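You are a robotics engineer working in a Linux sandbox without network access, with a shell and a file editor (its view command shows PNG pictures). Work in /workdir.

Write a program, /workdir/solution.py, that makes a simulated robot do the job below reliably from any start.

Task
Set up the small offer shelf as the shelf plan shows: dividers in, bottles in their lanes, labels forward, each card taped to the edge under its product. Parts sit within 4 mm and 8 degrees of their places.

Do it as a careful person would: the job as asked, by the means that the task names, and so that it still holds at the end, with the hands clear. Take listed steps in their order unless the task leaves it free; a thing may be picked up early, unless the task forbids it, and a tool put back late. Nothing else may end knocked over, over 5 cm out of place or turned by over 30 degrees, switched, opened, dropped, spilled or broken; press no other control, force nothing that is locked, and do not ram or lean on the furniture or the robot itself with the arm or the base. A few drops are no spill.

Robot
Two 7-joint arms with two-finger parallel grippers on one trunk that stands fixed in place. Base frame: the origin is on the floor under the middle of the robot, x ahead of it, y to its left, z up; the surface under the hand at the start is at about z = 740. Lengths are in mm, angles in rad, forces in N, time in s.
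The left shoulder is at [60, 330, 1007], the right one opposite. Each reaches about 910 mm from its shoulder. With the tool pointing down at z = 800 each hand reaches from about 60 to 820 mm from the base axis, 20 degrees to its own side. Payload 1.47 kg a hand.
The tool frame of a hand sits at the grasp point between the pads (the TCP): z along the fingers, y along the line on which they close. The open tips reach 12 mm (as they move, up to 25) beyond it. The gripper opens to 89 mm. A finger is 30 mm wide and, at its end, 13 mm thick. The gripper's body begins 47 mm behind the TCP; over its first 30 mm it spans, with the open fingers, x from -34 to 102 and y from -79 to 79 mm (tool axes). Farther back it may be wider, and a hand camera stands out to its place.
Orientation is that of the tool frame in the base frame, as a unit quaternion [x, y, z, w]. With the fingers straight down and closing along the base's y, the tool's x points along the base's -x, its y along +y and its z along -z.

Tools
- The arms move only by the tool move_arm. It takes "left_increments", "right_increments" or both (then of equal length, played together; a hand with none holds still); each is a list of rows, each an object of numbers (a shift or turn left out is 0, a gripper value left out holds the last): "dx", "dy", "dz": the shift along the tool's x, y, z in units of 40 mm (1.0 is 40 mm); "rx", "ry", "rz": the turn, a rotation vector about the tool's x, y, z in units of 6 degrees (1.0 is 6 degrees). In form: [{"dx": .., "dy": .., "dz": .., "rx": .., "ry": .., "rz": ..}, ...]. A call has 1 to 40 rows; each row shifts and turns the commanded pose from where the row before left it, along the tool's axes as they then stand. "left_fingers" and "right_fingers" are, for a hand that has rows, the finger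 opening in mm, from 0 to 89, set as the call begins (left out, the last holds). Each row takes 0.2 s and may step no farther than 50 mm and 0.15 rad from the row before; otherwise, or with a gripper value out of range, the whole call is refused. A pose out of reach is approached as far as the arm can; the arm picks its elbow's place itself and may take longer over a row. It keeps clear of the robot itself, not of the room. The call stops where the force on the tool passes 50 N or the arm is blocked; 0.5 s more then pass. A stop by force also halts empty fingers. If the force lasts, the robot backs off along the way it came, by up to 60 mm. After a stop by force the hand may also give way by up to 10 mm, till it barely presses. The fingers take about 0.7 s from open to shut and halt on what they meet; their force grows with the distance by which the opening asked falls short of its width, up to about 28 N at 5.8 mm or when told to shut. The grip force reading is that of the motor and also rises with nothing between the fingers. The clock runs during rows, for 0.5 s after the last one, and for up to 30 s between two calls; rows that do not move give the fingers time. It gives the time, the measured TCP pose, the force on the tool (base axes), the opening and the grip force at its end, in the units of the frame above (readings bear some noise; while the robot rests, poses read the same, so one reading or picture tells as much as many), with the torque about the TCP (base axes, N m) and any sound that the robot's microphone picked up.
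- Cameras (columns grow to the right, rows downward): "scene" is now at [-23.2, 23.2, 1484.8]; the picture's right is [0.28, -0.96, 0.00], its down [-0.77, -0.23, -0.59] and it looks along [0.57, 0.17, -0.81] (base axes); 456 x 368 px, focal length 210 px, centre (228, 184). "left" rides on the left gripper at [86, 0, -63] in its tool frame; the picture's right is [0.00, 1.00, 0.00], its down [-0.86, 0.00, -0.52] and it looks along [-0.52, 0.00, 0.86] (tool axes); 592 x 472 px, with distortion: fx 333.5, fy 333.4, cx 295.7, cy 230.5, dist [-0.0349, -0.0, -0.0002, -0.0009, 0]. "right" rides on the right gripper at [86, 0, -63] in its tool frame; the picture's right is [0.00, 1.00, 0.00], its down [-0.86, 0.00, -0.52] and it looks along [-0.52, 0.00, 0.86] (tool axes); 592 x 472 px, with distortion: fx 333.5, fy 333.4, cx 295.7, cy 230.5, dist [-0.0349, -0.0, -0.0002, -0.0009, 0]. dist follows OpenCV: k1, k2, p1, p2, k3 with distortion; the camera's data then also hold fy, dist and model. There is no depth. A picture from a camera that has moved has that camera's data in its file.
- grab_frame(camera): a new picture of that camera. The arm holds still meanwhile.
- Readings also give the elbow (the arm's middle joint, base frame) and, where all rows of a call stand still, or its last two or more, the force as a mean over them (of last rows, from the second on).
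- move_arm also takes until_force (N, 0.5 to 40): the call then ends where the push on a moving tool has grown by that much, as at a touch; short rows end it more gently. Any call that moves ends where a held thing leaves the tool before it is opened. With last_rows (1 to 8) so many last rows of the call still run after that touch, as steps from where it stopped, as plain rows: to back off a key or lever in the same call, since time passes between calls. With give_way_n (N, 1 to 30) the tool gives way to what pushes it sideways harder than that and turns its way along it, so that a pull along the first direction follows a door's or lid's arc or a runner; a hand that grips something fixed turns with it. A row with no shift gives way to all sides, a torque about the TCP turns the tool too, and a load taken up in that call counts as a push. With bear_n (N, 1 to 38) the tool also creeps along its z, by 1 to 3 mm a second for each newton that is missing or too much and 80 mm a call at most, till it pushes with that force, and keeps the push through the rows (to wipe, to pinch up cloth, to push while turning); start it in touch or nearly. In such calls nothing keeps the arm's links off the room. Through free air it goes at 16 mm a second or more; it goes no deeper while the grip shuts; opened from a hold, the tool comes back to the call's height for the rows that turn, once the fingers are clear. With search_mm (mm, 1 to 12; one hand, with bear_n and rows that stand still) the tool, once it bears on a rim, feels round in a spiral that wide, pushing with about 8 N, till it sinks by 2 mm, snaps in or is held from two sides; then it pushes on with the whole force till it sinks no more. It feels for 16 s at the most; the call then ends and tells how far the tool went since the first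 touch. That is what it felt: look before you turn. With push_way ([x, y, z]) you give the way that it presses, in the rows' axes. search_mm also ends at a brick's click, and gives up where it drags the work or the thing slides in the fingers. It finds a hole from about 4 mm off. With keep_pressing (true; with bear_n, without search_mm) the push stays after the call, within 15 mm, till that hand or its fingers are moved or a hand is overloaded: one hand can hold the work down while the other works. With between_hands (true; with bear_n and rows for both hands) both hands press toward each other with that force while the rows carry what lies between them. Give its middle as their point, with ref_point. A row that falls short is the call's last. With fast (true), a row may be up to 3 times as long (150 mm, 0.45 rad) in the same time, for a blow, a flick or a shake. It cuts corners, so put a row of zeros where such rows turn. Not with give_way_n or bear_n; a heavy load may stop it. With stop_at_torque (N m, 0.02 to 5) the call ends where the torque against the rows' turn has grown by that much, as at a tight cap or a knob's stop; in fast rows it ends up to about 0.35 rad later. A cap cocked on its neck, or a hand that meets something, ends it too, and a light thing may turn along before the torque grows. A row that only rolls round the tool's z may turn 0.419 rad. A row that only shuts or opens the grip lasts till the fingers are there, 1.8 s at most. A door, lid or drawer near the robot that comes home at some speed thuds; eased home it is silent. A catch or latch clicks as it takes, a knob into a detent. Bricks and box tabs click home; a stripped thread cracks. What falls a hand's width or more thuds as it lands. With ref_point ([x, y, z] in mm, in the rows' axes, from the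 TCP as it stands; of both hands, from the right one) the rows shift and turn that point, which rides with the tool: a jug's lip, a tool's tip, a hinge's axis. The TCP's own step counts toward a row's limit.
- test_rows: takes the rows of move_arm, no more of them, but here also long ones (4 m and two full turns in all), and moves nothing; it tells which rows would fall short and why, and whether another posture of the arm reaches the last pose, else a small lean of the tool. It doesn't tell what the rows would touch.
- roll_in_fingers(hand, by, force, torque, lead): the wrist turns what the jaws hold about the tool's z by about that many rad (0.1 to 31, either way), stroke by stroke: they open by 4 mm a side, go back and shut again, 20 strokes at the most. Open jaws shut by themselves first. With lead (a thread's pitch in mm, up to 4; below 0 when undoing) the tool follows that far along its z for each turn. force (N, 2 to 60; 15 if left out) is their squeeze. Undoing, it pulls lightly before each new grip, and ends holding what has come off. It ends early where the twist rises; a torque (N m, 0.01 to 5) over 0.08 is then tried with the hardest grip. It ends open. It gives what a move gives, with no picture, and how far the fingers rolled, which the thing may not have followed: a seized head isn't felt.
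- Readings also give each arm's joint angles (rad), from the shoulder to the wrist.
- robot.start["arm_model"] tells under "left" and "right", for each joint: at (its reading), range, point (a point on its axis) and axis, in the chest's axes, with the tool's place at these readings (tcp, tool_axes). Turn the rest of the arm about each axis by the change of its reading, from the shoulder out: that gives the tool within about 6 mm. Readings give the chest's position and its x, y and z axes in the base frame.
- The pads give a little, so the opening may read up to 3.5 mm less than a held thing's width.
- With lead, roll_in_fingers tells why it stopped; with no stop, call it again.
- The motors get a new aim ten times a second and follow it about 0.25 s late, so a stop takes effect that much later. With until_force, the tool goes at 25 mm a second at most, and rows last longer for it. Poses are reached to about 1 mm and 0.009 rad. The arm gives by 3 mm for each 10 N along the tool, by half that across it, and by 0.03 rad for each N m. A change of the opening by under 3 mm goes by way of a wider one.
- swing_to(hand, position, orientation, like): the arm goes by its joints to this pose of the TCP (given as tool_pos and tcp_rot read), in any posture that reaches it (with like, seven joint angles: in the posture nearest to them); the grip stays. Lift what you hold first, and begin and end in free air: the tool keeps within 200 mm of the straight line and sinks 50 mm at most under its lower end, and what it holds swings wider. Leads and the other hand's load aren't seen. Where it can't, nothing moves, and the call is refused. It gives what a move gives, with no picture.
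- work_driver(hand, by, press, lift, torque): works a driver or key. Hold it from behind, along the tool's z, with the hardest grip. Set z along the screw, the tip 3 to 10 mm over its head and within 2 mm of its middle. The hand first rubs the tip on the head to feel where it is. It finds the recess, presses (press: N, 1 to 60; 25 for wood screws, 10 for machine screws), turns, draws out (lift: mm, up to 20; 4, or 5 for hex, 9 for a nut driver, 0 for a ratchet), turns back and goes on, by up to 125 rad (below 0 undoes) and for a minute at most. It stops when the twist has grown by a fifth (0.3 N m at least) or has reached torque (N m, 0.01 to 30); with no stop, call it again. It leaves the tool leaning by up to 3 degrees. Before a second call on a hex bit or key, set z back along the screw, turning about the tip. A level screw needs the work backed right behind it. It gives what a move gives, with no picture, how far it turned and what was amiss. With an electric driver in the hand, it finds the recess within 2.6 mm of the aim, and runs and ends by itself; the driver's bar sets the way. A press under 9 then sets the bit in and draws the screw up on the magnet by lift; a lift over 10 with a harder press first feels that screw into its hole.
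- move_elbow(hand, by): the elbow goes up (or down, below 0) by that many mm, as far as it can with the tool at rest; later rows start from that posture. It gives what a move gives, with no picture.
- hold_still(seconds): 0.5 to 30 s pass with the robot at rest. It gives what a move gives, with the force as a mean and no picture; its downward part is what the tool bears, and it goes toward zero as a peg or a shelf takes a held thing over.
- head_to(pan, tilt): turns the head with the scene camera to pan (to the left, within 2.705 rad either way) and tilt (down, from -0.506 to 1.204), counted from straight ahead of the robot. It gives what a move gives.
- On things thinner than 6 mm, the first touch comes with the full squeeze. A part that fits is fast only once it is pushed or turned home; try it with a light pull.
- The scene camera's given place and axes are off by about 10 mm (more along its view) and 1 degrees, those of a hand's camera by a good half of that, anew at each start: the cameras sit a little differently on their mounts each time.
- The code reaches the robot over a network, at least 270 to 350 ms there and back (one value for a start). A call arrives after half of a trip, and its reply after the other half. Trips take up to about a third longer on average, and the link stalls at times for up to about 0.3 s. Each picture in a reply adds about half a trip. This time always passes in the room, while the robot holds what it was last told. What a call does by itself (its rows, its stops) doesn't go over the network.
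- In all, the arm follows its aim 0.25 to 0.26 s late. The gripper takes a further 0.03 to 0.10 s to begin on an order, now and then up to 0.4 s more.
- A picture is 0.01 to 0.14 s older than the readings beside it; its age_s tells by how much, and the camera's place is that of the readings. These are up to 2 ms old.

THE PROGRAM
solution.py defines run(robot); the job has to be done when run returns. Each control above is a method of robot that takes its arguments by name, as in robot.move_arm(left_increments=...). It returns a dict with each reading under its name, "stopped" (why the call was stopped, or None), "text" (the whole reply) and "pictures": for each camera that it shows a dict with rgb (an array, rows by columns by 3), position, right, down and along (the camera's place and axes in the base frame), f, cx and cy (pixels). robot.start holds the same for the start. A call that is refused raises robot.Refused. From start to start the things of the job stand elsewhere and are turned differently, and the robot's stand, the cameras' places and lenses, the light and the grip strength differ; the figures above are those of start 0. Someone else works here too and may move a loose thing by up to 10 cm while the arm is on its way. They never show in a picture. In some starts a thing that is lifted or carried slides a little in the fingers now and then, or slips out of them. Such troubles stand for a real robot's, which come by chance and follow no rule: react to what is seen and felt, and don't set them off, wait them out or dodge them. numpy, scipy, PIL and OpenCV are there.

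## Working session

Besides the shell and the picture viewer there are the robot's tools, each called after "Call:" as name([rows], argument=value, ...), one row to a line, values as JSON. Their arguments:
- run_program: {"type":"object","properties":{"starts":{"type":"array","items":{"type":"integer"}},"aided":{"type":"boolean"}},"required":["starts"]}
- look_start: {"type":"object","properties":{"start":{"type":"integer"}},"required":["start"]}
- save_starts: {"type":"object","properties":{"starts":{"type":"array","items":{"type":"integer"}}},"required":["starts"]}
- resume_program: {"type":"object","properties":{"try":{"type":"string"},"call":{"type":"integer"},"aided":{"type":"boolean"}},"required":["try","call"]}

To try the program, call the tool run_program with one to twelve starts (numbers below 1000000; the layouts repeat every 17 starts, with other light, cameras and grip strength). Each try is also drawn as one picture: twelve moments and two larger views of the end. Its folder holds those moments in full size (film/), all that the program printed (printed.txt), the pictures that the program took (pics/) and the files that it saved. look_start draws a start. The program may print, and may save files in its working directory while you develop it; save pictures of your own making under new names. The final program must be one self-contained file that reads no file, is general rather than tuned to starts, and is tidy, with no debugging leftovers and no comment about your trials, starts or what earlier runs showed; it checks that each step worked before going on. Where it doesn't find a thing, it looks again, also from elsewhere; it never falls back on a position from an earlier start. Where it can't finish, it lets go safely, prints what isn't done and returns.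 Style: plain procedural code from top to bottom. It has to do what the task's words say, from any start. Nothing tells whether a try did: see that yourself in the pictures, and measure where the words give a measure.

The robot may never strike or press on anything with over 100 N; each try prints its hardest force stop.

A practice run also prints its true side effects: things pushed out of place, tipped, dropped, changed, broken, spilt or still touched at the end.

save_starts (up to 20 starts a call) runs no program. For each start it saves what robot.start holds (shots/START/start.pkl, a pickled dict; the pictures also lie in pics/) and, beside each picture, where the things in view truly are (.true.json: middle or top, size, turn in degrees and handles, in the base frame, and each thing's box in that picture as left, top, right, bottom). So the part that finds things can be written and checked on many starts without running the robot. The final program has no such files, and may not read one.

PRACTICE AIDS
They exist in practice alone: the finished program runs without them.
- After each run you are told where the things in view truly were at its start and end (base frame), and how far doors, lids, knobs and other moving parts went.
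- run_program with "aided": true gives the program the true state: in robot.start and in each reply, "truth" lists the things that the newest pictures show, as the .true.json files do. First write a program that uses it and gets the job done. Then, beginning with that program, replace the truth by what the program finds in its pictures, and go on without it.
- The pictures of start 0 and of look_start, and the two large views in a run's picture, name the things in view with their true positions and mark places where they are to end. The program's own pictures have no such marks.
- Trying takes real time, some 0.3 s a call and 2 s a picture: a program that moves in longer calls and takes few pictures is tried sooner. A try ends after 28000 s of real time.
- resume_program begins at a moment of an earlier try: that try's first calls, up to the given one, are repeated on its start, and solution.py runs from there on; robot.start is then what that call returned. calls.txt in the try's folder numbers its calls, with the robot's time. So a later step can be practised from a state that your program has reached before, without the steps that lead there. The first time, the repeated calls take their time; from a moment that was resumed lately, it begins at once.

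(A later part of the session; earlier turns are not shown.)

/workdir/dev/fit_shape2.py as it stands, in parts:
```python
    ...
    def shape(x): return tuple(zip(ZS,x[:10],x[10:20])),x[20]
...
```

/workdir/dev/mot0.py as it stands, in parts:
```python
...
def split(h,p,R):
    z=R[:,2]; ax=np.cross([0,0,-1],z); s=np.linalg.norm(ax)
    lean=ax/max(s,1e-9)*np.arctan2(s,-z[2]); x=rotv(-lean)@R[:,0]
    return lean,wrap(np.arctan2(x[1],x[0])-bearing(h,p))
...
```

```bash
cd /workdir; ls; cat final.sh; wc -l solution.py; python3 -c "import ast;ast.parse(open('solution.py').read());print('ok')"; sed -n 1,120p solution.py
```

```text
__pycache__
build.sh
dev
final.sh
pics
runs
shots
solution.py
src
start0
t_truth.py
#!/bin/bash
# joins src/*.py into solution.py without the development hooks
cd /workdir && cat src/[a-z]_*.py | grep -v -E '^\s*(note\(|world\.dbg)' > solution.py && python3 -m py_compile solution.py && wc -l solution.py
2239 solution.py
ok
"""Sets up the offer shelf: dividers into the slots, bottles into the lanes, cards onto the edge.

Lengths are in mm. A pose is a 4 x 4 matrix in the base frame. The shelf's frame lies in the middle
of the deck's front edge, with x to the back, y to the left and z up. A thing's frame has the same
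axes once the thing is in its place; it lies in a bottle's foot and in a plate's top edge.
"""
import functools
import itertools
from types import SimpleNamespace

import cv2
import numpy as np
from scipy.ndimage import gaussian_filter1d
from scipy.optimize import least_squares
from scipy.sparse.csgraph import dijkstra
from scipy.spatial import KDTree
from scipy.spatial.transform import Rotation

HANDS = ("left", "right")
SIDE = {"left": 1, "right": -1}
OTHER = {"left": "right", "right": "left"}
PRODUCTS = ("floor wash", "surface cleaner", "bath cleaner", "toilet gel")

TABLE_Z = 740.0
DECK_HEIGHT = 104.4
DECK_DEPTH, DECK_HALF, POST_HALF = 148.9, 238.0, 242.0
PITCH, SLOT_X = 108.0, 78.0

world = SimpleNamespace()


# ---------------------------------------------------------------- geometry

def unit(vector):
    return np.asarray(vector, float) / np.linalg.norm(vector)


def wrap(angle):
    return (angle + np.pi) % (2 * np.pi) - np.pi


def shift(x, y, z):
    pose = np.eye(4)
    pose[:3, 3] = x, y, z
    return pose


def turn(x, y, z):
    pose = np.eye(4)
    pose[:3, :3] = cv2.Rodrigues(np.array([x, y, z], float))[0]
    return pose


def upright(x, y, z, yaw):
    return shift(x, y, z) @ turn(0, 0, yaw)


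def aligned(way, wanted):
    """The least turn that takes the way to the wanted one."""
    return turn(*Rotation.align_vectors([wanted], [way])[0].as_rotvec())


def inverse(pose):
    return np.linalg.inv(pose)


def apply(pose, points):
    return np.asarray(points, float) @ pose[:3, :3].T + pose[:3, 3]


def rotation_vector(pose):
    return Rotation.from_matrix(pose[:3, :3]).as_rotvec()


def yaw_of(pose):
    return np.arctan2(pose[1, 0] - pose[0, 1], pose[0, 0] + pose[1, 1])


def tilt_of(pose):
    return np.arccos(np.clip(pose[2, 2], -1, 1))


def distance(first, second):
    return np.linalg.norm(first[:3, 3] - second[:3, 3])


def angle_between(first, second):
    return np.linalg.norm(rotation_vector(inverse(first) @ second))


def grid(*axes):
    return np.stack(np.meshgrid(*axes, indexing="ij"), -1).reshape(-1, len(axes)).astype(float)


DOWN = turn(np.pi, 0, 0)


# ---------------------------------------------------------------- the arms' reach

def load_arms(start):
    chest = np.eye(4)
    chest[:3, :3], chest[:3, 3] = np.transpose(start["chest axes"]), start["chest position"]
    world.arm = {}
    for hand in HANDS:
        model = start["arm_model"][hand]
        axes = np.array([unit(chest[:3, :3] @ axis) for axis in model["axis"]])
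        tool = turn(*Rotation.from_matrix(chest[:3, :3] @ np.transpose(model["tool_axes"])).as_rotvec())
        tool[:3, 3] = apply(chest, model["tcp"])
        points = apply(chest, model["point"])
        cross = np.array([np.cross(np.eye(3), axis) for axis in axes])
        world.arm[hand] = SimpleNamespace(
            zero=np.array(model["at"]), limits=np.transpose(model["range"]), points=points, axes=axes,
            cross=cross, cross2=cross @ cross, tool=tool, shoulder=points[0])


def forward(hand, joints):
    """The tool's pose, and a point on each joint's axis with that axis."""
    arm = world.arm[hand]
    angles = (joints - arm.zero)[:, None, None]
    turns = np.eye(3) + np.sin(angles) * arm.cross + (1 - np.cos(angles)) * arm.cross2
```

Call:
run_program(starts=[71,72,73,74])

```text
start 71: the program ran to its end; ended at 1589 s after 590 calls; force stops 0; side effects: none; picture: runs/031_start71/film.png
truly, at the start (base frame, mm): shelf divider middle [424.0, -273.0, 775.0], turned -9.0 degrees; shelf divider middle [473.0, -280.0, 775.0], turned -9.0 degrees; shelf divider middle [523.0, -288.0, 775.0], turned -9.0 degrees; shelf divider middle [572.0, -296.0, 775.0], turned -9.0 degrees; shelf divider middle [622.0, -304.0, 775.0], turned -9.0 degrees; small floor wash bottle middle [622.0, 160.0, 816.0], turned 12.0 degrees; small floor wash bottle middle [785.0, 373.0, 816.0], turned -17.0 degrees; small surface cleaner bottle middle [656.0, 320.0, 816.0], turned -124.0 degrees; small surface cleaner bottle middle [550.0, 475.0, 816.0], turned -66.0 degrees; small bath cleaner bottle middle [477.0, 413.0, 816.0], turned 66.0 degrees; small bath cleaner bottle middle [386.0, 388.0, 816.0], turned 94.0 degrees; small toilet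 gel bottle middle [328.0, 472.0, 816.0], turned -12.0 degrees; small toilet gel bottle middle [363.0, 219.0, 816.0], turned 46.0 degrees; floor wash card middle [266.0, 22.0, 778.0], turned -88.0 degrees; surface cleaner card middle [260.0, 246.0, 778.0], turned -88.0 degrees; bath cleaner card middle [269.0, -90.0, 778.0], turned -88.0 degrees
truly, at the end (base frame, mm): shelf divider middle [498.0, 308.0, 860.0], turned 90.0 degrees; shelf divider middle [499.0, -124.0, 860.0], turned -90.0 degrees; shelf divider middle [498.0, 92.0, 860.0], turned 90.0 degrees; shelf divider middle [499.0, -16.0, 860.0], turned 90.0 degrees; shelf divider middle [499.0, 200.0, 860.0], turned 90.0 degrees; small floor wash bottle middle [540.0, 252.0, 921.0], turned -90.0 degrees; small floor wash bottle middle [499.0, 254.0, 921.0], turned -91.0 degrees; small surface cleaner bottle middle [542.0, 146.0, 921.0], turned -91.0 degrees; small surface cleaner bottle middle [498.0, 147.0, 921.0], turned -91.0 degrees; small bath cleaner bottle middle [497.0, 37.0, 921.0], turned -91.0 degrees; small bath cleaner bottle middle [541.0, 37.0, 921.0], turned -90.0 degrees; small toilet gel bottle middle [496.0, -70.0, 921.0], turned -90.0 degrees; small toilet gel bottle middle [542.0, -69.0, 921.0], turned -91.0 degrees; floor wash card middle [419.0, 255.0, 819.0], turned -90.0 degrees; surface cleaner card middle [419.0, 145.0, 820.0], turned -90.0 degrees; bath cleaner card middle [419.0, 37.0, 818.0], turned -90.0 degrees
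The shelf is set up.

start 72: the program ran to its end; ended at 1693 s after 629 calls; force stops 0; side effects: none; picture: runs/031_start72/film.png
truly, at the start (base frame, mm): shelf divider middle [508.0, -389.0, 775.0], turned 5.0 degrees; shelf divider middle [558.0, -385.0, 775.0], turned 5.0 degrees; shelf divider middle [607.0, -380.0, 775.0], turned 5.0 degrees; shelf divider middle [657.0, -375.0, 775.0], turned 5.0 degrees; shelf divider middle [707.0, -371.0, 775.0], turned 5.0 degrees; small floor wash bottle middle [584.0, 305.0, 816.0], turned -96.0 degrees; small floor wash bottle middle [547.0, 408.0, 816.0], turned 169.0 degrees; small surface cleaner bottle middle [798.0, 200.0, 816.0], turned 13.0 degrees; small surface cleaner bottle middle [881.0, 236.0, 816.0], turned -125.0 degrees; small bath cleaner bottle middle [539.0, 104.0, 816.0], turned -28.0 degrees; small bath cleaner bottle middle [511.0, 330.0, 816.0], turned 108.0 degrees; small toilet gel bottle middle [427.0, 314.0, 816.0], turned 35.0 degrees; small toilet gel bottle middle [870.0, 352.0, 816.0], turned -64.0 degrees; floor wash card middle [454.0, -61.0, 778.0], turned -91.0 degrees; surface cleaner card middle [460.0, 163.0, 778.0], turned -91.0 degrees; bath cleaner card middle [452.0, -173.0, 778.0], turned -91.0 degrees
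truly, at the end (base frame, mm): shelf divider middle [648.0, -224.0, 860.0], turned -89.0 degrees; shelf divider middle [648.0, -115.0, 860.0], turned -90.0 degrees; shelf divider middle [648.0, -8.0, 860.0], turned -90.0 degrees; shelf divider middle [647.0, 208.0, 860.0], turned -90.0 degrees; shelf divider middle [648.0, 100.0, 860.0], turned -90.0 degrees; small floor wash bottle middle [690.0, 154.0, 921.0], turned -90.0 degrees; small floor wash bottle middle [647.0, 154.0, 921.0], turned -90.0 degrees; small surface cleaner bottle middle [692.0, 46.0, 921.0], turned -90.0 degrees; small surface cleaner bottle middle [647.0, 47.0, 921.0], turned -88.0 degrees; small bath cleaner bottle middle [690.0, -62.0, 921.0], turned -90.0 degrees; small bath cleaner bottle middle [647.0, -63.0, 921.0], turned -90.0 degrees; small toilet gel bottle middle [690.0, -171.0, 921.0], turned -89.0 degrees; small toilet gel bottle middle [645.0, -173.0, 921.0], turned -90.0 degrees; floor wash card middle [569.0, 154.0, 819.0], turned -90.0 degrees; surface cleaner card middle [569.0, 46.0, 819.0], turned -90.0 degrees; bath cleaner card middle [570.0, -63.0, 821.0], turned -90.0 degrees
889 s: no way is found to move the bath cleaner bottle
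889 s: the left hand finds no free way
The shelf is set up.

start 73: the program ran to its end; ended at 1687 s after 603 calls; force stops 0; side effects: none; picture: runs/031_start73/film.png
truly, at the start (base frame, mm): shelf divider middle [328.0, -411.0, 775.0], turned -15.0 degrees; shelf divider middle [377.0, -424.0, 775.0], turned -15.0 degrees; shelf divider middle [425.0, -438.0, 775.0], turned -15.0 degrees; shelf divider middle [473.0, -451.0, 775.0], turned -15.0 degrees; shelf divider middle [521.0, -464.0, 775.0], turned -15.0 degrees; small floor wash bottle middle [370.0, 228.0, 816.0], turned -5.0 degrees; small floor wash bottle middle [355.0, -15.0, 816.0], turned -104.0 degrees; small surface cleaner bottle middle [472.0, 280.0, 816.0], turned 130.0 degrees; small surface cleaner bottle middle [618.0, -52.0, 816.0], turned -111.0 degrees; small bath cleaner bottle middle [662.0, 231.0, 816.0], turned 18.0 degrees; small bath cleaner bottle middle [275.0, 257.0, 816.0], turned 102.0 degrees; small toilet gel bottle middle [324.0, 334.0, 816.0], turned 8.0 degrees; small toilet gel bottle middle [528.0, 355.0, 816.0], turned -15.0 degrees; floor wash card middle [267.0, -124.0, 778.0], turned -90.0 degrees; surface cleaner card middle [268.0, 100.0, 778.0], turned -90.0 degrees; bath cleaner card middle [266.0, -236.0, 778.0], turned -90.0 degrees
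truly, at the end (base frame, mm): shelf divider middle [499.0, 50.0, 860.0], turned 90.0 degrees; shelf divider middle [500.0, 158.0, 860.0], turned -90.0 degrees; shelf divider middle [499.0, -166.0, 860.0], turned -90.0 degrees; shelf divider middle [499.0, -58.0, 860.0], turned -90.0 degrees; shelf divider middle [498.0, -274.0, 860.0], turned -90.0 degrees; small floor wash bottle middle [498.0, 103.0, 921.0], turned -90.0 degrees; small floor wash bottle middle [542.0, 104.0, 921.0], turned -90.0 degrees; small surface cleaner bottle middle [496.0, -5.0, 921.0], turned -90.0 degrees; small surface cleaner bottle middle [541.0, -4.0, 921.0], turned -90.0 degrees; small bath cleaner bottle middle [541.0, -112.0, 921.0], turned -89.0 degrees; small bath cleaner bottle middle [498.0, -114.0, 921.0], turned -91.0 degrees; small toilet gel bottle middle [499.0, -220.0, 921.0], turned -90.0 degrees; small toilet gel bottle middle [542.0, -223.0, 921.0], turned -90.0 degrees; floor wash card middle [419.0, 104.0, 819.0], turned -90.0 degrees; surface cleaner card middle [420.0, -5.0, 820.0], turned -90.0 degrees; bath cleaner card middle [420.0, -112.0, 820.0], turned -90.0 degrees
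The shelf is set up.

start 74: the program ran to its end; ended at 1588 s after 612 calls; force stops 0; side effects: none; picture: runs/031_start74/film.png
truly, at the start (base frame, mm): shelf divider middle [470.0, -372.0, 775.0], turned 17.0 degrees; shelf divider middle [518.0, -357.0, 775.0], turned 17.0 degrees; shelf divider middle [566.0, -343.0, 775.0], turned 17.0 degrees; shelf divider middle [614.0, -328.0, 775.0], turned 17.0 degrees; shelf divider middle [661.0, -313.0, 775.0], turned 17.0 degrees; small floor wash bottle middle [451.0, -108.0, 816.0], turned -91.0 degrees; small floor wash bottle middle [791.0, 323.0, 816.0], turned 40.0 degrees; small surface cleaner bottle middle [326.0, 389.0, 816.0], turned 67.0 degrees; small surface cleaner bottle middle [652.0, 54.0, 816.0], turned 14.0 degrees; small bath cleaner bottle middle [654.0, 346.0, 816.0], turned -110.0 degrees; small bath cleaner bottle middle [429.0, 170.0, 816.0], turned 153.0 degrees; small toilet gel bottle middle [419.0, 291.0, 816.0], turned 139.0 degrees; small toilet gel bottle middle [499.0, 322.0, 816.0], turned -112.0 degrees; floor wash card middle [338.0, -118.0, 778.0], turned -89.0 degrees; surface cleaner card middle [335.0, 106.0, 778.0], turned -89.0 degrees; bath cleaner card middle [339.0, -230.0, 778.0], turned -89.0 degrees
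truly, at the end (base frame, mm): shelf divider middle [549.0, -8.0, 860.0], turned -90.0 degrees; shelf divider middle [549.0, 100.0, 860.0], turned -90.0 degrees; shelf divider middle [548.0, 208.0, 860.0], turned 90.0 degrees; shelf divider middle [551.0, -115.0, 860.0], turned 90.0 degrees; shelf divider middle [551.0, -224.0, 860.0], turned 90.0 degrees; small floor wash bottle middle [592.0, 154.0, 921.0], turned -90.0 degrees; small floor wash bottle middle [546.0, 153.0, 921.0], turned -90.0 degrees; small surface cleaner bottle middle [547.0, 45.0, 921.0], turned -88.0 degrees; small surface cleaner bottle middle [593.0, 46.0, 921.0], turned -91.0 degrees; small bath cleaner bottle middle [549.0, -63.0, 921.0], turned -90.0 degrees; small bath cleaner bottle middle [592.0, -62.0, 921.0], turned -90.0 degrees; small toilet gel bottle middle [591.0, -170.0, 921.0], turned -90.0 degrees; small toilet gel bottle middle [547.0, -171.0, 921.0], turned -89.0 degrees; floor wash card middle [469.0, 154.0, 820.0], turned -90.0 degrees; surface cleaner card middle [469.0, 46.0, 818.0], turned -90.0 degrees; bath cleaner card middle [470.0, -63.0, 820.0], turned -90.0 degrees
The shelf is set up.
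```

View /workdir/runs/031_start71/film.png

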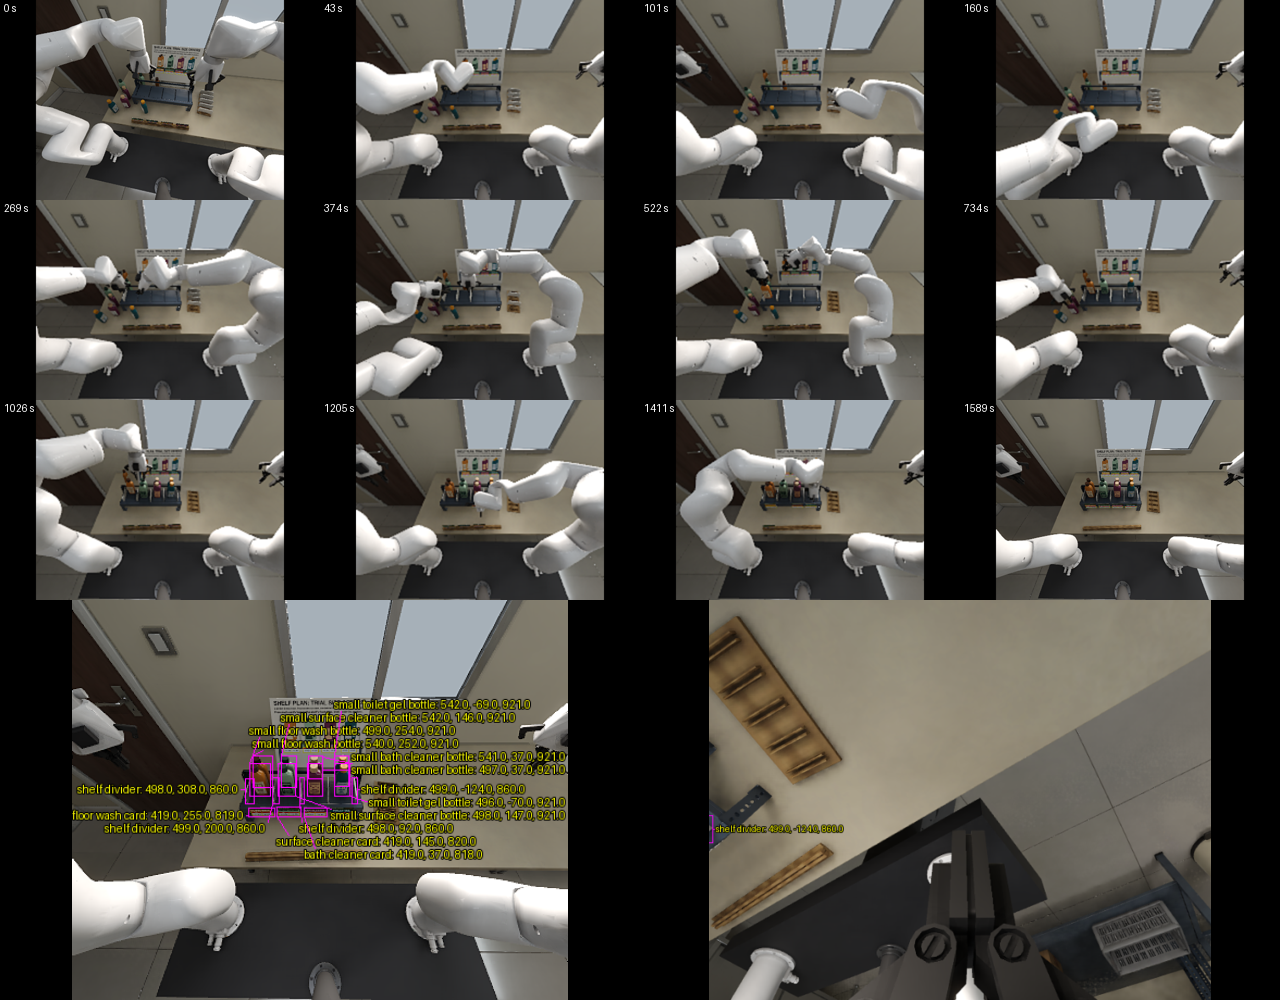

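```bash
cd /workdir; for s in 71 72 73 74; do ls runs/031_start$s | head -20 | tr '\n' ' '; echo; ls runs/031_start$s/film | tr '\n' ' '; echo; ls runs/031_start$s/pics | tail -6 | tr '\n' ' '; echo; done
```

```text
calls.txt film film.png pics printed.txt solution.py 
00_0s.png 01_43s.png 02_101s.png 03_160s.png 04_269s.png 05_374s.png 06_522s.png 07_734s.png 08_1026s.png 09_1205s.png 10_1411s.png 11_1589s.png 
637_left.json 637_left.png 639_left.json 639_left.png 641_left.json 641_left.png 
calls.txt film film.png pics printed.txt solution.py 
00_0s.png 01_37s.png 02_92s.png 03_199s.png 04_285s.png 05_403s.png 06_562s.png 07_778s.png 08_1082s.png 09_1266s.png 10_1480s.png 11_1693s.png 
676_left.json 676_left.png 679_right.json 679_right.png 681_right.json 681_right.png 
calls.txt film film.png pics printed.txt solution.py 
00_0s.png 01_38s.png 02_74s.png 03_165s.png 04_268s.png 05_376s.png 06_466s.png 07_691s.png 08_1015s.png 09_1338s.png 10_1488s.png 11_1687s.png 
648_left.json 648_left.png 651_right.json 651_right.png 653_right.json 653_right.png 
calls.txt film film.png pics printed.txt solution.py 
00_0s.png 01_41s.png 02_71s.png 03_164s.png 04_286s.png 05_400s.png 06_496s.png 07_684s.png 08_959s.png 09_1258s.png 10_1408s.png 11_1588s.png 
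655_left.json 655_left.png 660_right.json 660_right.png 662_right.json 662_right.png 
```

```bash
cd /workdir; cat > dev/endsheet.py <<'EOF'
import sys, glob, cv2, numpy as np
rows=[]
for d in sys.argv[2:]:
    ps=sorted(glob.glob(d+'/pics/*.png'))
    ims=[cv2.resize(cv2.imread(p),(444,354)) for p in ps[-3:]]
    f=cv2.imread(sorted(glob.glob(d+'/film/*.png'))[-1])
    h,w=f.shape[:2]
    c=f[int(h*.15):int(h*.65), int(w*.25):int(w*.75)]
    ims.append(cv2.resize(c,(444,354),interpolation=cv2.INTER_CUBIC))
    r=np.hstack(ims); cv2.putText(r,d.split('/')[-1],(5,20),0,.7,(0,255,255),2)
    rows.append(r)
cv2.imwrite(sys.argv[1],np.vstack(rows))
EOF
python3 dev/endsheet.py dev/end_031.png runs/031_start7{1,2,3,4}; cat src/j_job.py
```

```text
# ---------------------------------------------------------------- the job

# How far a thing that was just set down, or is checked at the end, is expected to be from where it was left.
PLACED = {"bottle": np.array([10, 10, 0.4, 0.003, 0.003, 0.05]), "divider": np.array([1, 3, 5, 0.05, 0.03, 0.02]),
          "card": np.array([0.5, 10, 10, 0.2, 0.02, 0.02])}


def report(trouble):
    print(f"{world.reading['clock']:.0f} s: {trouble}")


def begin(robot):
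    world.robot, world.reading = robot, robot.start
    load_arms(robot.start)
    world.aim = {hand: pose_of(hand) for hand in HANDS}
    world.opening = {hand: world.reading[hand + "_width"] for hand in HANDS}
    world.load, world.grasp = dict.fromkeys(HANDS), dict.fromkeys(HANDS)
    world.mount = {camera: np.zeros(6) for camera in (*HANDS, "scene")}
    world.shelf, world.plan, world.stands, world.unseen, world.snags, world.cast = None, None, [], [], [], {}
    kinds = [("divider", None)] * 5 + [(kind, product) for kind in ("bottle", "bottle", "card") for product in PRODUCTS]
    world.things = [SimpleNamespace(kind=kind, product=product, searches=0, failures=0, pressed=False)
                    for kind, product in kinds]
    for thing in world.things:
        lose(thing, np.array([450.0, {"divider": -350, "bottle": 300, "card": 0}[thing.kind], TABLE_Z]))


def lay_out():
    """Notes the places that the plan asks for, and the part of the table under the shelf and the plan."""
    places = [("divider", None, slot_place(index)) for index in range(5)]
    places += [("bottle", world.lanes[lane], bottle_place(lane, x)) for x in BOTTLE_DEPTHS for lane in range(4)]
    places += [("card", world.lanes[lane], card_place(lane)) for lane in range(4)]
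    world.places = [SimpleNamespace(kind=kind, product=product, pose=pose, failures=0)
                    for kind, product, pose in places]
    corners = [apply(pose, grid((0,), (-213, 213), (0,))) for pose in (world.shelf, world.plan)]
    world.table = cv2.convexHull(np.vstack(corners)[:, :2].astype(np.float32))


def sits(thing, place):
    if thing.pose is None or (thing.kind, thing.product) != (place.kind, place.product):
        return False
    off = inverse(place.pose) @ thing.pose
    off = off @ turn(0, 0, np.pi) if thing.kind == "divider" and off[0, 0] < 0 else off
    miss = apply(off, MIDDLE[thing.kind]) - MIDDLE[thing.kind]
    return np.abs(miss).max() < 3.2 and angle_between(off, np.eye(4)) < 0.1


def open_places():
    return [place for place in world.places if not any(sits(thing, place) for thing in world.things)]


def unpressed_cards():
    return [thing for thing in world.things
            if thing.kind == "card" and not thing.pressed and any(sits(thing, place) for place in world.places)]


def rank_of(thing, place):
    """How late the thing should be moved to the place: fallen things come first, then those that are easy to get."""
    x, y, z = apply(inverse(world.shelf), thing.pose[:3, 3])
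    if thing.kind == "card":
        return -x / 100
    if thing.kind == "divider":
        seated = any(sits(thing, each) for each in world.places)
        cost = min([leg[0] for leg in plan_move(thing, place.pose)], default=20 + 500 * seated)
        return cost + 3 * seated - 30 * (z > -20 and not stands(thing.pose))
    bars_others = place.pose[0, 3] < on_shelf(100, 0, 0)[0] and any(
        each.kind == "bottle" and each.pose[1, 3] < place.pose[1, 3] - 50 for each in open_places())
    away = np.hypot(max(abs(x - 60) - 60, 0), max(abs(y) - DECK_HALF, 0))
    return 15 * bars_others - 20 * (z > -50 or not stands(thing.pose)) - 5 * (x > 150 and y < 260) + away / 100


def next_move():
    """The thing to move next and its place: dividers from left to right, then bottles from the back, then cards."""
    moves = []
    for number, place in enumerate(world.places):
        if place.failures >= 5 or any(sits(thing, place) for thing in world.things):
            continue
        if any(place.kind != sooner.kind or place.product == sooner.product for _, _, sooner in moves):
            continue
        for thing in world.things:
            alike = thing.pose is not None and (thing.kind, thing.product) == (place.kind, place.product)
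            if alike and not any(sits(thing, each) for each in world.places[:number]):
                moves.append((rank_of(thing, place) + 25 * thing.failures, thing, place))
    return min(moves, key=lambda move: move[0], default=(0, None, None))[1:]


def choose_leg(thing, goal):
    """The best hand, grasp and end of the next leg for which there is a free way; None if there is none."""
    for many in (False, True):
        for _, hand, grasp, end in plan_move(thing, goal, many)[:8]:
            park(OTHER[hand])
            start = backed_off(hand, reach_for(hand, thing, thing.pose, grasp))
            reached = way_to(hand, start, grasp.width + grasp.play) is not None
            if reached and (end is None or can_carry(hand, thing, grasp, end)):
                return hand, grasp, end
    return None


def move_thing(thing, place):
    """Moves the thing one leg toward its place. False if no way is found."""
    if thing.kind != "divider" or not stands(thing.pose):
        study(thing)
    leg = choose_leg(thing, place.pose)
    if leg is None:
        return thing.kind != "card" and not stands(thing.pose) and drag(thing)
    hand, grasp, leg_end = leg
    take(hand, thing, grasp)
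    if leg_end is None:
        hand, leg_end = hand_over(hand, place.pose), place.pose
        park(OTHER[hand])
    deliver(hand, leg_end)
    if thing.kind == "card" and sits(thing, place):
        press_card(thing, (hand, OTHER[hand]))
    return True


def recover(thing):
    """Empties the hands, setting down what they still hold, and draws them back; the thing is then looked for anew."""
    near = None if thing is None else middle_of(thing)
    world.aim = {hand: pose_of(hand) if distance(aim, pose_of(hand)) > 20 else aim for hand, aim in world.aim.items()}
    for hand in sorted(HANDS, key=lambda hand: world.load[hand] is not None and holds(hand)):
        if world.load[hand] is not None:
            if holds(hand):
                lay_down(hand)
            set_fingers(hand, world.grasp[hand].width + 12)
            world.load[hand], near = None, pose_of(hand)[:3, 3]
        if not is_parked(hand):
            rise(hand)
    if thing is not None:
        lose(thing, near)


def inspect_shelf():
    """Checks all the things on the shelf from the front and from above."""
    views = []
    for y in (110, -110):
        views += look_round(50, y, ((-250, 0, 190), (-10, 0, 380)))
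    review(views, PLACED)
    for thing, view in itertools.product(world.things, views):
        if thing.kind == "bottle" and thing.pose is not None:
            read_label(thing, view)


def finish():
    """Takes the hands out of the way and tells how the job stands."""
    for hand in HANDS:
        poses = way_to(hand, park_pose(hand))
        if poses is not None:
            play(hand, poses)
    if world.plan is None:
        print("Not done: nothing is set up, for the shelf or its plan is not found.")
        return
    undone = [f"a {name_of(place)} is not in its place" for place in open_places()]
    undone += [f"the tape of the {name_of(card)} is not pressed home" for card in unpressed_cards()]
    print("Not done: " + "; ".join(undone) + "." if undone else "The shelf is set up.")


def run(robot):
    begin(robot)
    inspected = False
    for attempt in range(100):
        thing = place = None
        try:
            if world.plan is None:
                if attempt == 2:
                    break
                views = survey_shelf()
                lay_out()
                survey_things(views)
            if lost_things():
                search(lost_things())
            thing, place = next_move()
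            if thing is None and inspected:
                break
            inspected = thing is None
            if inspected:
                for card in unpressed_cards():
                    press_card(card, hands_by_nearness(middle_of(card)))
                inspect_shelf()
            elif not move_thing(thing, place):
                report(f"no way is found to move the {name_of(thing)}")
                thing.failures += 1
                place.failures += 1
            elif sits(thing, place):
                for each in world.places:
                    each.failures = min(each.failures, 3)
        except (RuntimeError, ValueError, robot.Refused) as trouble:
            report(trouble)
            recover(thing)
            if place is not None:
                thing.failures += 0.1
                place.failures += 1
    finish()
```

View /workdir/dev/end_031.png

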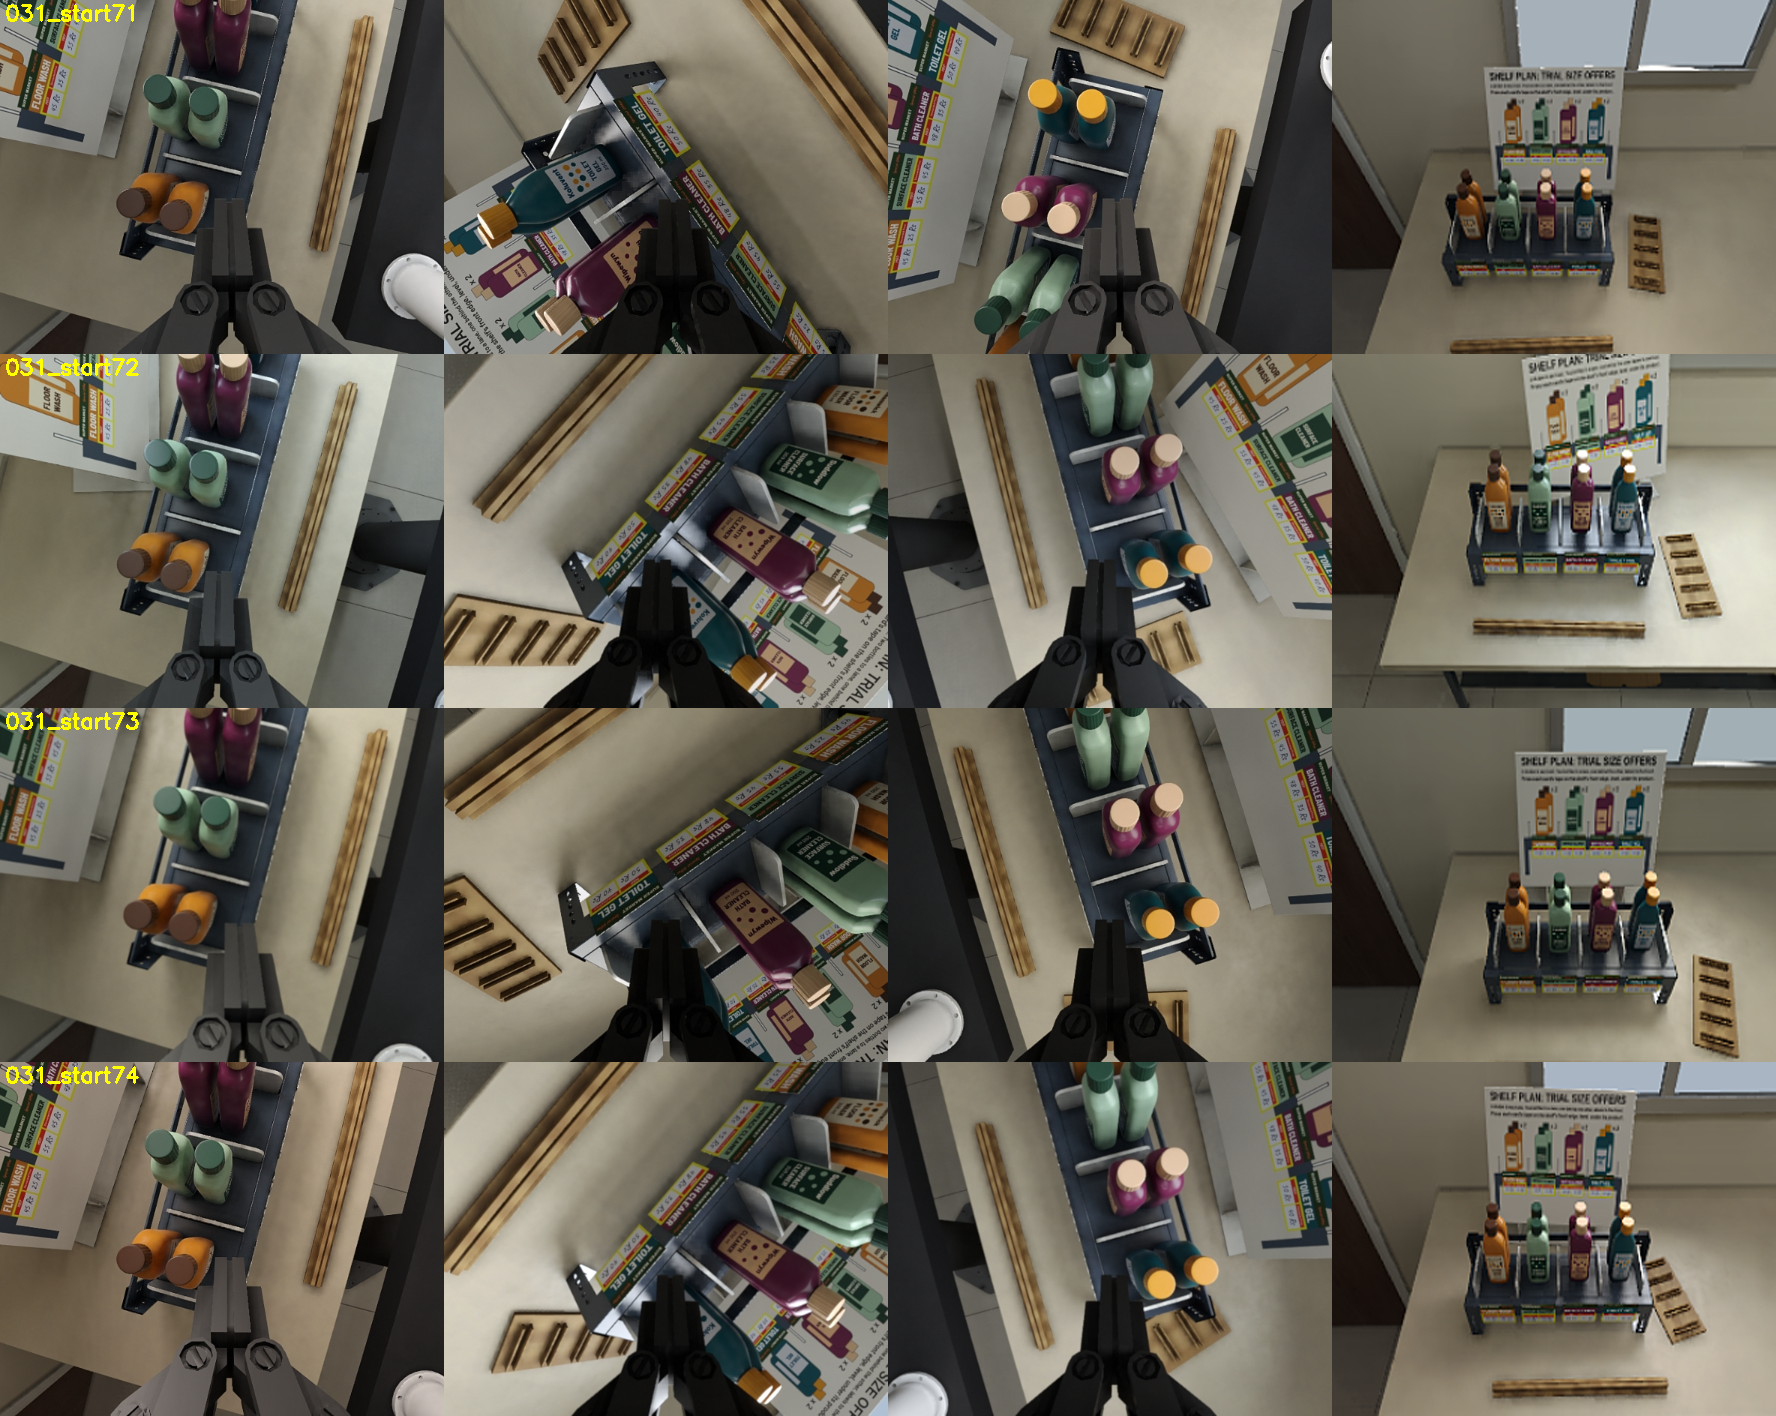

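```bash
cd /workdir; grep -n -E "BOTTLE_DEPTHS|def card_place|def bottle_place|def slot_place|MIDDLE *=|CARD_|TAPE|LIP" solution.py | head -40; sed -n '/^def slot_place/,/^def card_place/p' solution.py; sed -n '/^def card_place/,+6p' solution.py; sed -n '/^def press_card/,/^def /p' solution.py; ls dev | tr '\n' ' '
```

```text
1064:MIDDLE = {"bottle": (0, 0, 76), "divider": (0, 0, -27.5), "card": (0, 0, -32)}
1418:BOTTLE_DEPTHS = (121.0, 77.0)
1423:def slot_place(index):
1427:def bottle_place(lane, x):
1431:def card_place(lane):
2077:    places += [("bottle", world.lanes[lane], bottle_place(lane, x)) for x in BOTTLE_DEPTHS for lane in range(4)]
def slot_place(index):
    return world.shelf @ upright(SLOT_X, PITCH * (2 - index), 43.0, np.pi / 2)


def bottle_place(lane, x):
    return world.shelf @ shift(x, PITCH * (1.5 - lane), 0)


def card_place(lane):
def card_place(lane):
    return world.shelf @ shift(-0.8, PITCH * (1.5 - lane), 6.8)


def grasp_at(pads, width, cost, play=24.0, felt=8.0, skew=0.0):
    """A grasp from the pose of the pads' middle, whose z points back along the fingers.

def press_card(thing, hands):
    """Presses the tape home with the shut fingertips, in the middle and toward both ends."""
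    inward, room = world.shelf[:3, 0], obstacles(thing)
    for hand, lean, side in itertools.product(hands, (0.42, 0.3, 0.2, 0.55), (-1, 1)):
        tip = turn(0, -lean, 0) @ turn(0, 0, side * np.pi / 2) @ DOWN @ shift(0, -12 * side, -24.5)
        readies = [thing.pose @ shift(-12, y, -23) @ tip for y in (0, 29, -29)]
        start = readies[0] @ shift(0, 0, -60)
        if (all(easy_joints(hand, pose, 0.3) is not None for pose in (start, *readies))
                and gaps(carried(hand_balls(0), [start, *readies]), room).min() > 4):
            park(OTHER[hand])
            if way_to(hand, start) is not None:
                break
    else:
        report(f"the tape of the {name_of(thing)} cannot be pressed home")
        return
    travel(hand, start, 0)
    for ready in readies:
        must(glide(hand, ready, 12.0))
        if not nudge(hand, 32 * inward, 2.0, until_force=10):
            raise RuntimeError("the fingertips do not meet the card")
        must(glide(hand, ready, 6.0, rest=0))
    thing.pressed = True
    must(glide(hand, ready @ shift(0, 0, -70)))


# ---------------------------------------------------------------- the job

# How far a thing that was just set down, or is checked at the end, is expected to be from where it was left.
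PLACED = {"bottle": np.array([10, 10, 0.4, 0.003, 0.003, 0.05]), "divider": np.array([1, 3, 5, 0.05, 0.03, 0.02]),
          "card": np.array([0.5, 10, 10, 0.2, 0.02, 0.02])}


def report(trouble):
aided_run.py base0.py cal0.npy cam0.py ed.py end_031.png endsheet.py fake.py fit_label.py fit_shape.py fit_shape2.py kin0.py lib.py mk_labels.py mont.py mot0.py only_survey.py plan_all.sh src_030 src_ctx10_start src_ctx8_start src_ctx9_start survey_run.py t1.py t2.py t3.py t_all.py t_cal.py t_card.py t_confirm.py t_fall.py t_gap.py t_hand.py t_hunt.py t_label.py t_lean.py t_load.py t_moved.py t_plan.py t_reg.py t_survey.py t_table.py tail_log.py x1.py x_base.py x_drop.py x_glue.py x_glue2.py x_hand.py x_touch.py x_until.py 
```

```bash
cd /workdir; python3 - <<'EOF'
import json
d=json.load(open('shots/0/pics/'+sorted(__import__('os').listdir('shots/0/pics'))[-1])) if False else None
import glob
for f in glob.glob('shots/0/pics/*.true.json')[:1]:
    print(f); t=json.load(open(f))
    print(json.dumps(t)[:3500])
EOF
ls runs/031_start71/pics | head -40 | tr '\n' ' '
```

```text
shots/0/pics/000_scene.true.json
{"time_s": 0.0, "things": [{"name": "shelf divider", "centre": [344.0, -190.0, 775.0], "size": [5.0, 111.0, 55.0], "yaw": -5.0, "tilt": 0, "foot_top_z": [748.0, 803.0], "box": [295, 225, 330, 242]}, {"name": "shelf divider", "centre": [393.0, -194.0, 775.0], "size": [5.0, 111.0, 55.0], "yaw": -5.0, "tilt": 0, "foot_top_z": [748.0, 803.0], "box": [298, 213, 331, 230]}, {"name": "shelf divider", "centre": [443.0, -199.0, 775.0], "size": [5.0, 111.0, 55.0], "yaw": -5.0, "tilt": 0, "foot_top_z": [748.0, 803.0], "box": [300, 203, 333, 219]}, {"name": "shelf divider", "centre": [493.0, -203.0, 775.0], "size": [5.0, 111.0, 55.0], "yaw": -5.0, "tilt": 0, "foot_top_z": [748.0, 803.0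], "box": [302, 193, 334, 209]}, {"name": "shelf divider", "centre": [543.0, -207.0, 775.0], "size": [5.0, 111.0, 55.0], "yaw": -5.0, "tilt": 0, "foot_top_z": [748.0, 803.0], "box": [304, 183, 335, 199]}, {"name": "small floor wash bottle", "centre": [776.0, 468.0, 816.0], "size": [54.0, 36.0, 153.0], "yaw": -133.0, "tilt": 0, "foot_top_z": [740.0, 893.0]}, {"name": "small floor wash bottle", "centre": [654.0, 454.0, 816.0], "size": [54.0, 36.0, 153.0], "yaw": 163.0, "tilt": 0, "foot_top_z": [740.0, 893.0]}, {"name": "small surface cleaner bottle", "centre": [698.0, 539.0, 816.0], "size": [54.0, 37.0, 153.0], "yaw": -15.0, "tilt": 0, "foot_top_z": [740.0, 893.0], "box": [163, 112, 176, 138]}, {"name": "small surface cleaner bottle", "centre": [431.0, 301.0, 816.0], "size": [54.0, 37.0, 153.0], "yaw": -151.0, "tilt": 0, "foot_top_z": [740.0, 893.0], "box": [188, 161, 201, 191]}, {"name": "small bath cleaner bottle", "centre": [664.0, 173.0, 816.0], "size": [54.0, 37.0, 153.0], "yaw": 113.0, "tilt": 0, "foot_top_z": [740.0, 893.0], "box": [233, 129, 246, 148]}, {"name": "small bath cleaner bottle", "centre": [501.0, 426.0, 816.0], "size": [54.0, 37.0, 153.0], "yaw": 168.0, "tilt": 0, "foot_top_z": [740.0, 893.0], "box": [166, 141, 180, 172]}, {"name": "small toilet gel bottle", "centre": [419.0, 544.0, 816.0], "size": [54.0, 36.0, 153.0], "yaw": 44.0, "tilt": 0, "foot_top_z": [740.0, 893.0], "box": [129, 149, 149, 179]}, {"name": "small toilet gel bottle", "centre": [530.0, 536.0, 816.0], "size": [54.0, 36.0, 153.0], "yaw": -27.0, "tilt": 0, "foot_top_z": [740.0, 893.0], "box": [146, 131, 164, 162]}, {"name": "floor wash card", "centre": [321.0, 88.0, 778.0], "size": [90.0, 64.0, 1.0], "yaw": -92.0, "tilt": 91, "foot_top_z": [746.0, 810.0], "box": [226, 210, 249, 223]}, {"name":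 "surface cleaner card", "centre": [328.0, 311.0, 778.0], "size": [90.0, 64.0, 1.0], "yaw": -92.0, "tilt": 91, "foot_top_z": [746.0, 810.0], "box": [171, 193, 194, 206]}, {"name": "bath cleaner card", "centre": [317.0, -24.0, 778.0], "size": [90.0, 64.0, 1.0], "yaw": -92.0, "tilt": 91, "foot_top_z": [746.0, 810.0], "box": [254, 219, 280, 232]}]}
000_left.json 000_left.png 000_right.json 000_right.png 000_scene.json 000_scene.png 008_scene.json 008_scene.png 011_left.json 011_left.png 015_left.json 015_left.png 019_left.json 019_left.png 021_left.json 021_left.png 028_right.json 028_right.png 033_right.json 033_right.png 036_right.json 036_right.png 038_right.json 038_right.png 041_right.json 041_right.png 043_right.json 043_right.png 050_left.json 050_left.png 052_left.json 052_left.png 055_left.json 055_left.png 058_left.json 058_left.png 061_left.json 061_left.png 065_right.json 065_right.png 
```

```bash
cd /workdir; python3 - <<'EOF'
import cv2, glob, numpy as np
d='runs/031_start71/pics/'
names=['011_left','015_left','019_left','021_left','028_right','033_right','036_right','038_right','041_right']
ims=[cv2.imread(d+n+'.png') for n in names]
cv2.imwrite('dev/m1.png',np.vstack([np.hstack(ims[i:i+3]) for i in (0,3,6)]))
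EOF
sed -n 1040,1110p solution.py
```

```text
    values = np.zeros(6)
    for reach in reaches:
        found = [edges_of(thing, view, placed(values), reach, room) for view, room in zip(views, rooms)]
        miss, step = np.concatenate(residuals(values)), np.zeros(6)
        slopes = np.column_stack([np.concatenate(residuals(values + probe)) - miss for probe in np.eye(6) / 1e3]) * 1e3
        for scale in np.array([1, 0.7, 0.5, 0.4]) * max(reach / 2, 1.5):
            weighted = slopes.T / (1 + ((miss + slopes @ step) / scale) ** 2) / max(reach, 4)
            step = np.linalg.solve(weighted @ slopes + np.eye(6), -weighted @ miss - values)
        values = values + step
    agree = np.array([np.sum(np.abs(miss) < 1) for miss in residuals(values)])
    expected = np.array([count for _, count in found])
    share = agree.sum() / (expected.sum() + 10)
    return SimpleNamespace(pose=placed(values), share=share, agree=agree, expected=expected)


def best_fit(thing, views, guesses, slack, frame=None, lead=0.0, reaches=REACHES):
    """The best of the fits from the guesses; the first of them has the lead."""
    fits = [refine(thing, views, guess, slack, frame, reaches) for guess in guesses]
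    return max(fits, key=lambda fit: fit.share + lead * (fit is fits[0]))


# ---------------------------------------------------------------- finding things

MIDDLE = {"bottle": (0, 0, 76), "divider": (0, 0, -27.5), "card": (0, 0, -32)}
# The heights of a thing's frame above the table, and above the deck, at which it can stand.
LEVELS = {"bottle": ((0,), (0,)), "divider": ((63, 55), (43, 55)), "card": ((70,), (70,))}


def middle_of(thing):
    return apply(thing.pose, MIDDLE[thing.kind])


def over_deck(points):
    x, y, _ = apply(inverse(world.shelf), points).T
    return (x > 0) & (x < DECK_DEPTH) & (np.abs(y) < DECK_HALF)


def over_table(point, margin):
    """Whether the point lies within the margin of the part of the table on which things have been seen."""
    return cv2.pointPolygonTest(world.table, tuple(point[:2]), True) > -margin


def ground_under(points):
    return np.where(over_deck(points), world.shelf[2, 3], TABLE_Z)


def stands(pose):
    return tilt_of(pose) < 0.12


def slack_of(thing, pose):
    return STANDING[thing.kind] if stands(pose) else LOOSE


def pattern_of(thing, standing):
    """The colours on a thing and round it; a search begins from the middle of the first row."""
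    if thing.kind == "bottle":
        pattern = [(thing.product, 0.3, grid((0,), (-19, 0, 19), (92, 104)), 0),
                   (thing.product, 0.3, grid((0,), (-24, 24), (8, 35, 62)), 0),
                   (thing.product + " cap", 0.4, grid((-6, 6), (-6, 6), (138, 149)), 0)]
        if standing:
            return pattern
        around = np.vstack([grid((0,), (-42, 42), (10, 55, 100)), grid((0,), (-18, 0, 18), (-16,)),
                            grid((0,), (-26, 26), (146,))])
        return pattern + [(thing.product, 0.15, grid((0,), (-14, 0, 14), (6,)), 0), (thing.product, -0.5, around, 0)]
    if thing.kind == "card":
        ys = np.linspace(-42, 42, 7)
        return [("header", 0.3, grid((0,), ys, (-3, -12.5)), -1),
                (thing.product + " card", 0.45, grid((0,), ys, (-18, -29)), -1),
                ("yellow", 0.25, np.vstack([grid((0,), ys, (-33.7,)), grid((0,), (-43.5, 0, 43.5), (-39, -45))]), -1)]
```

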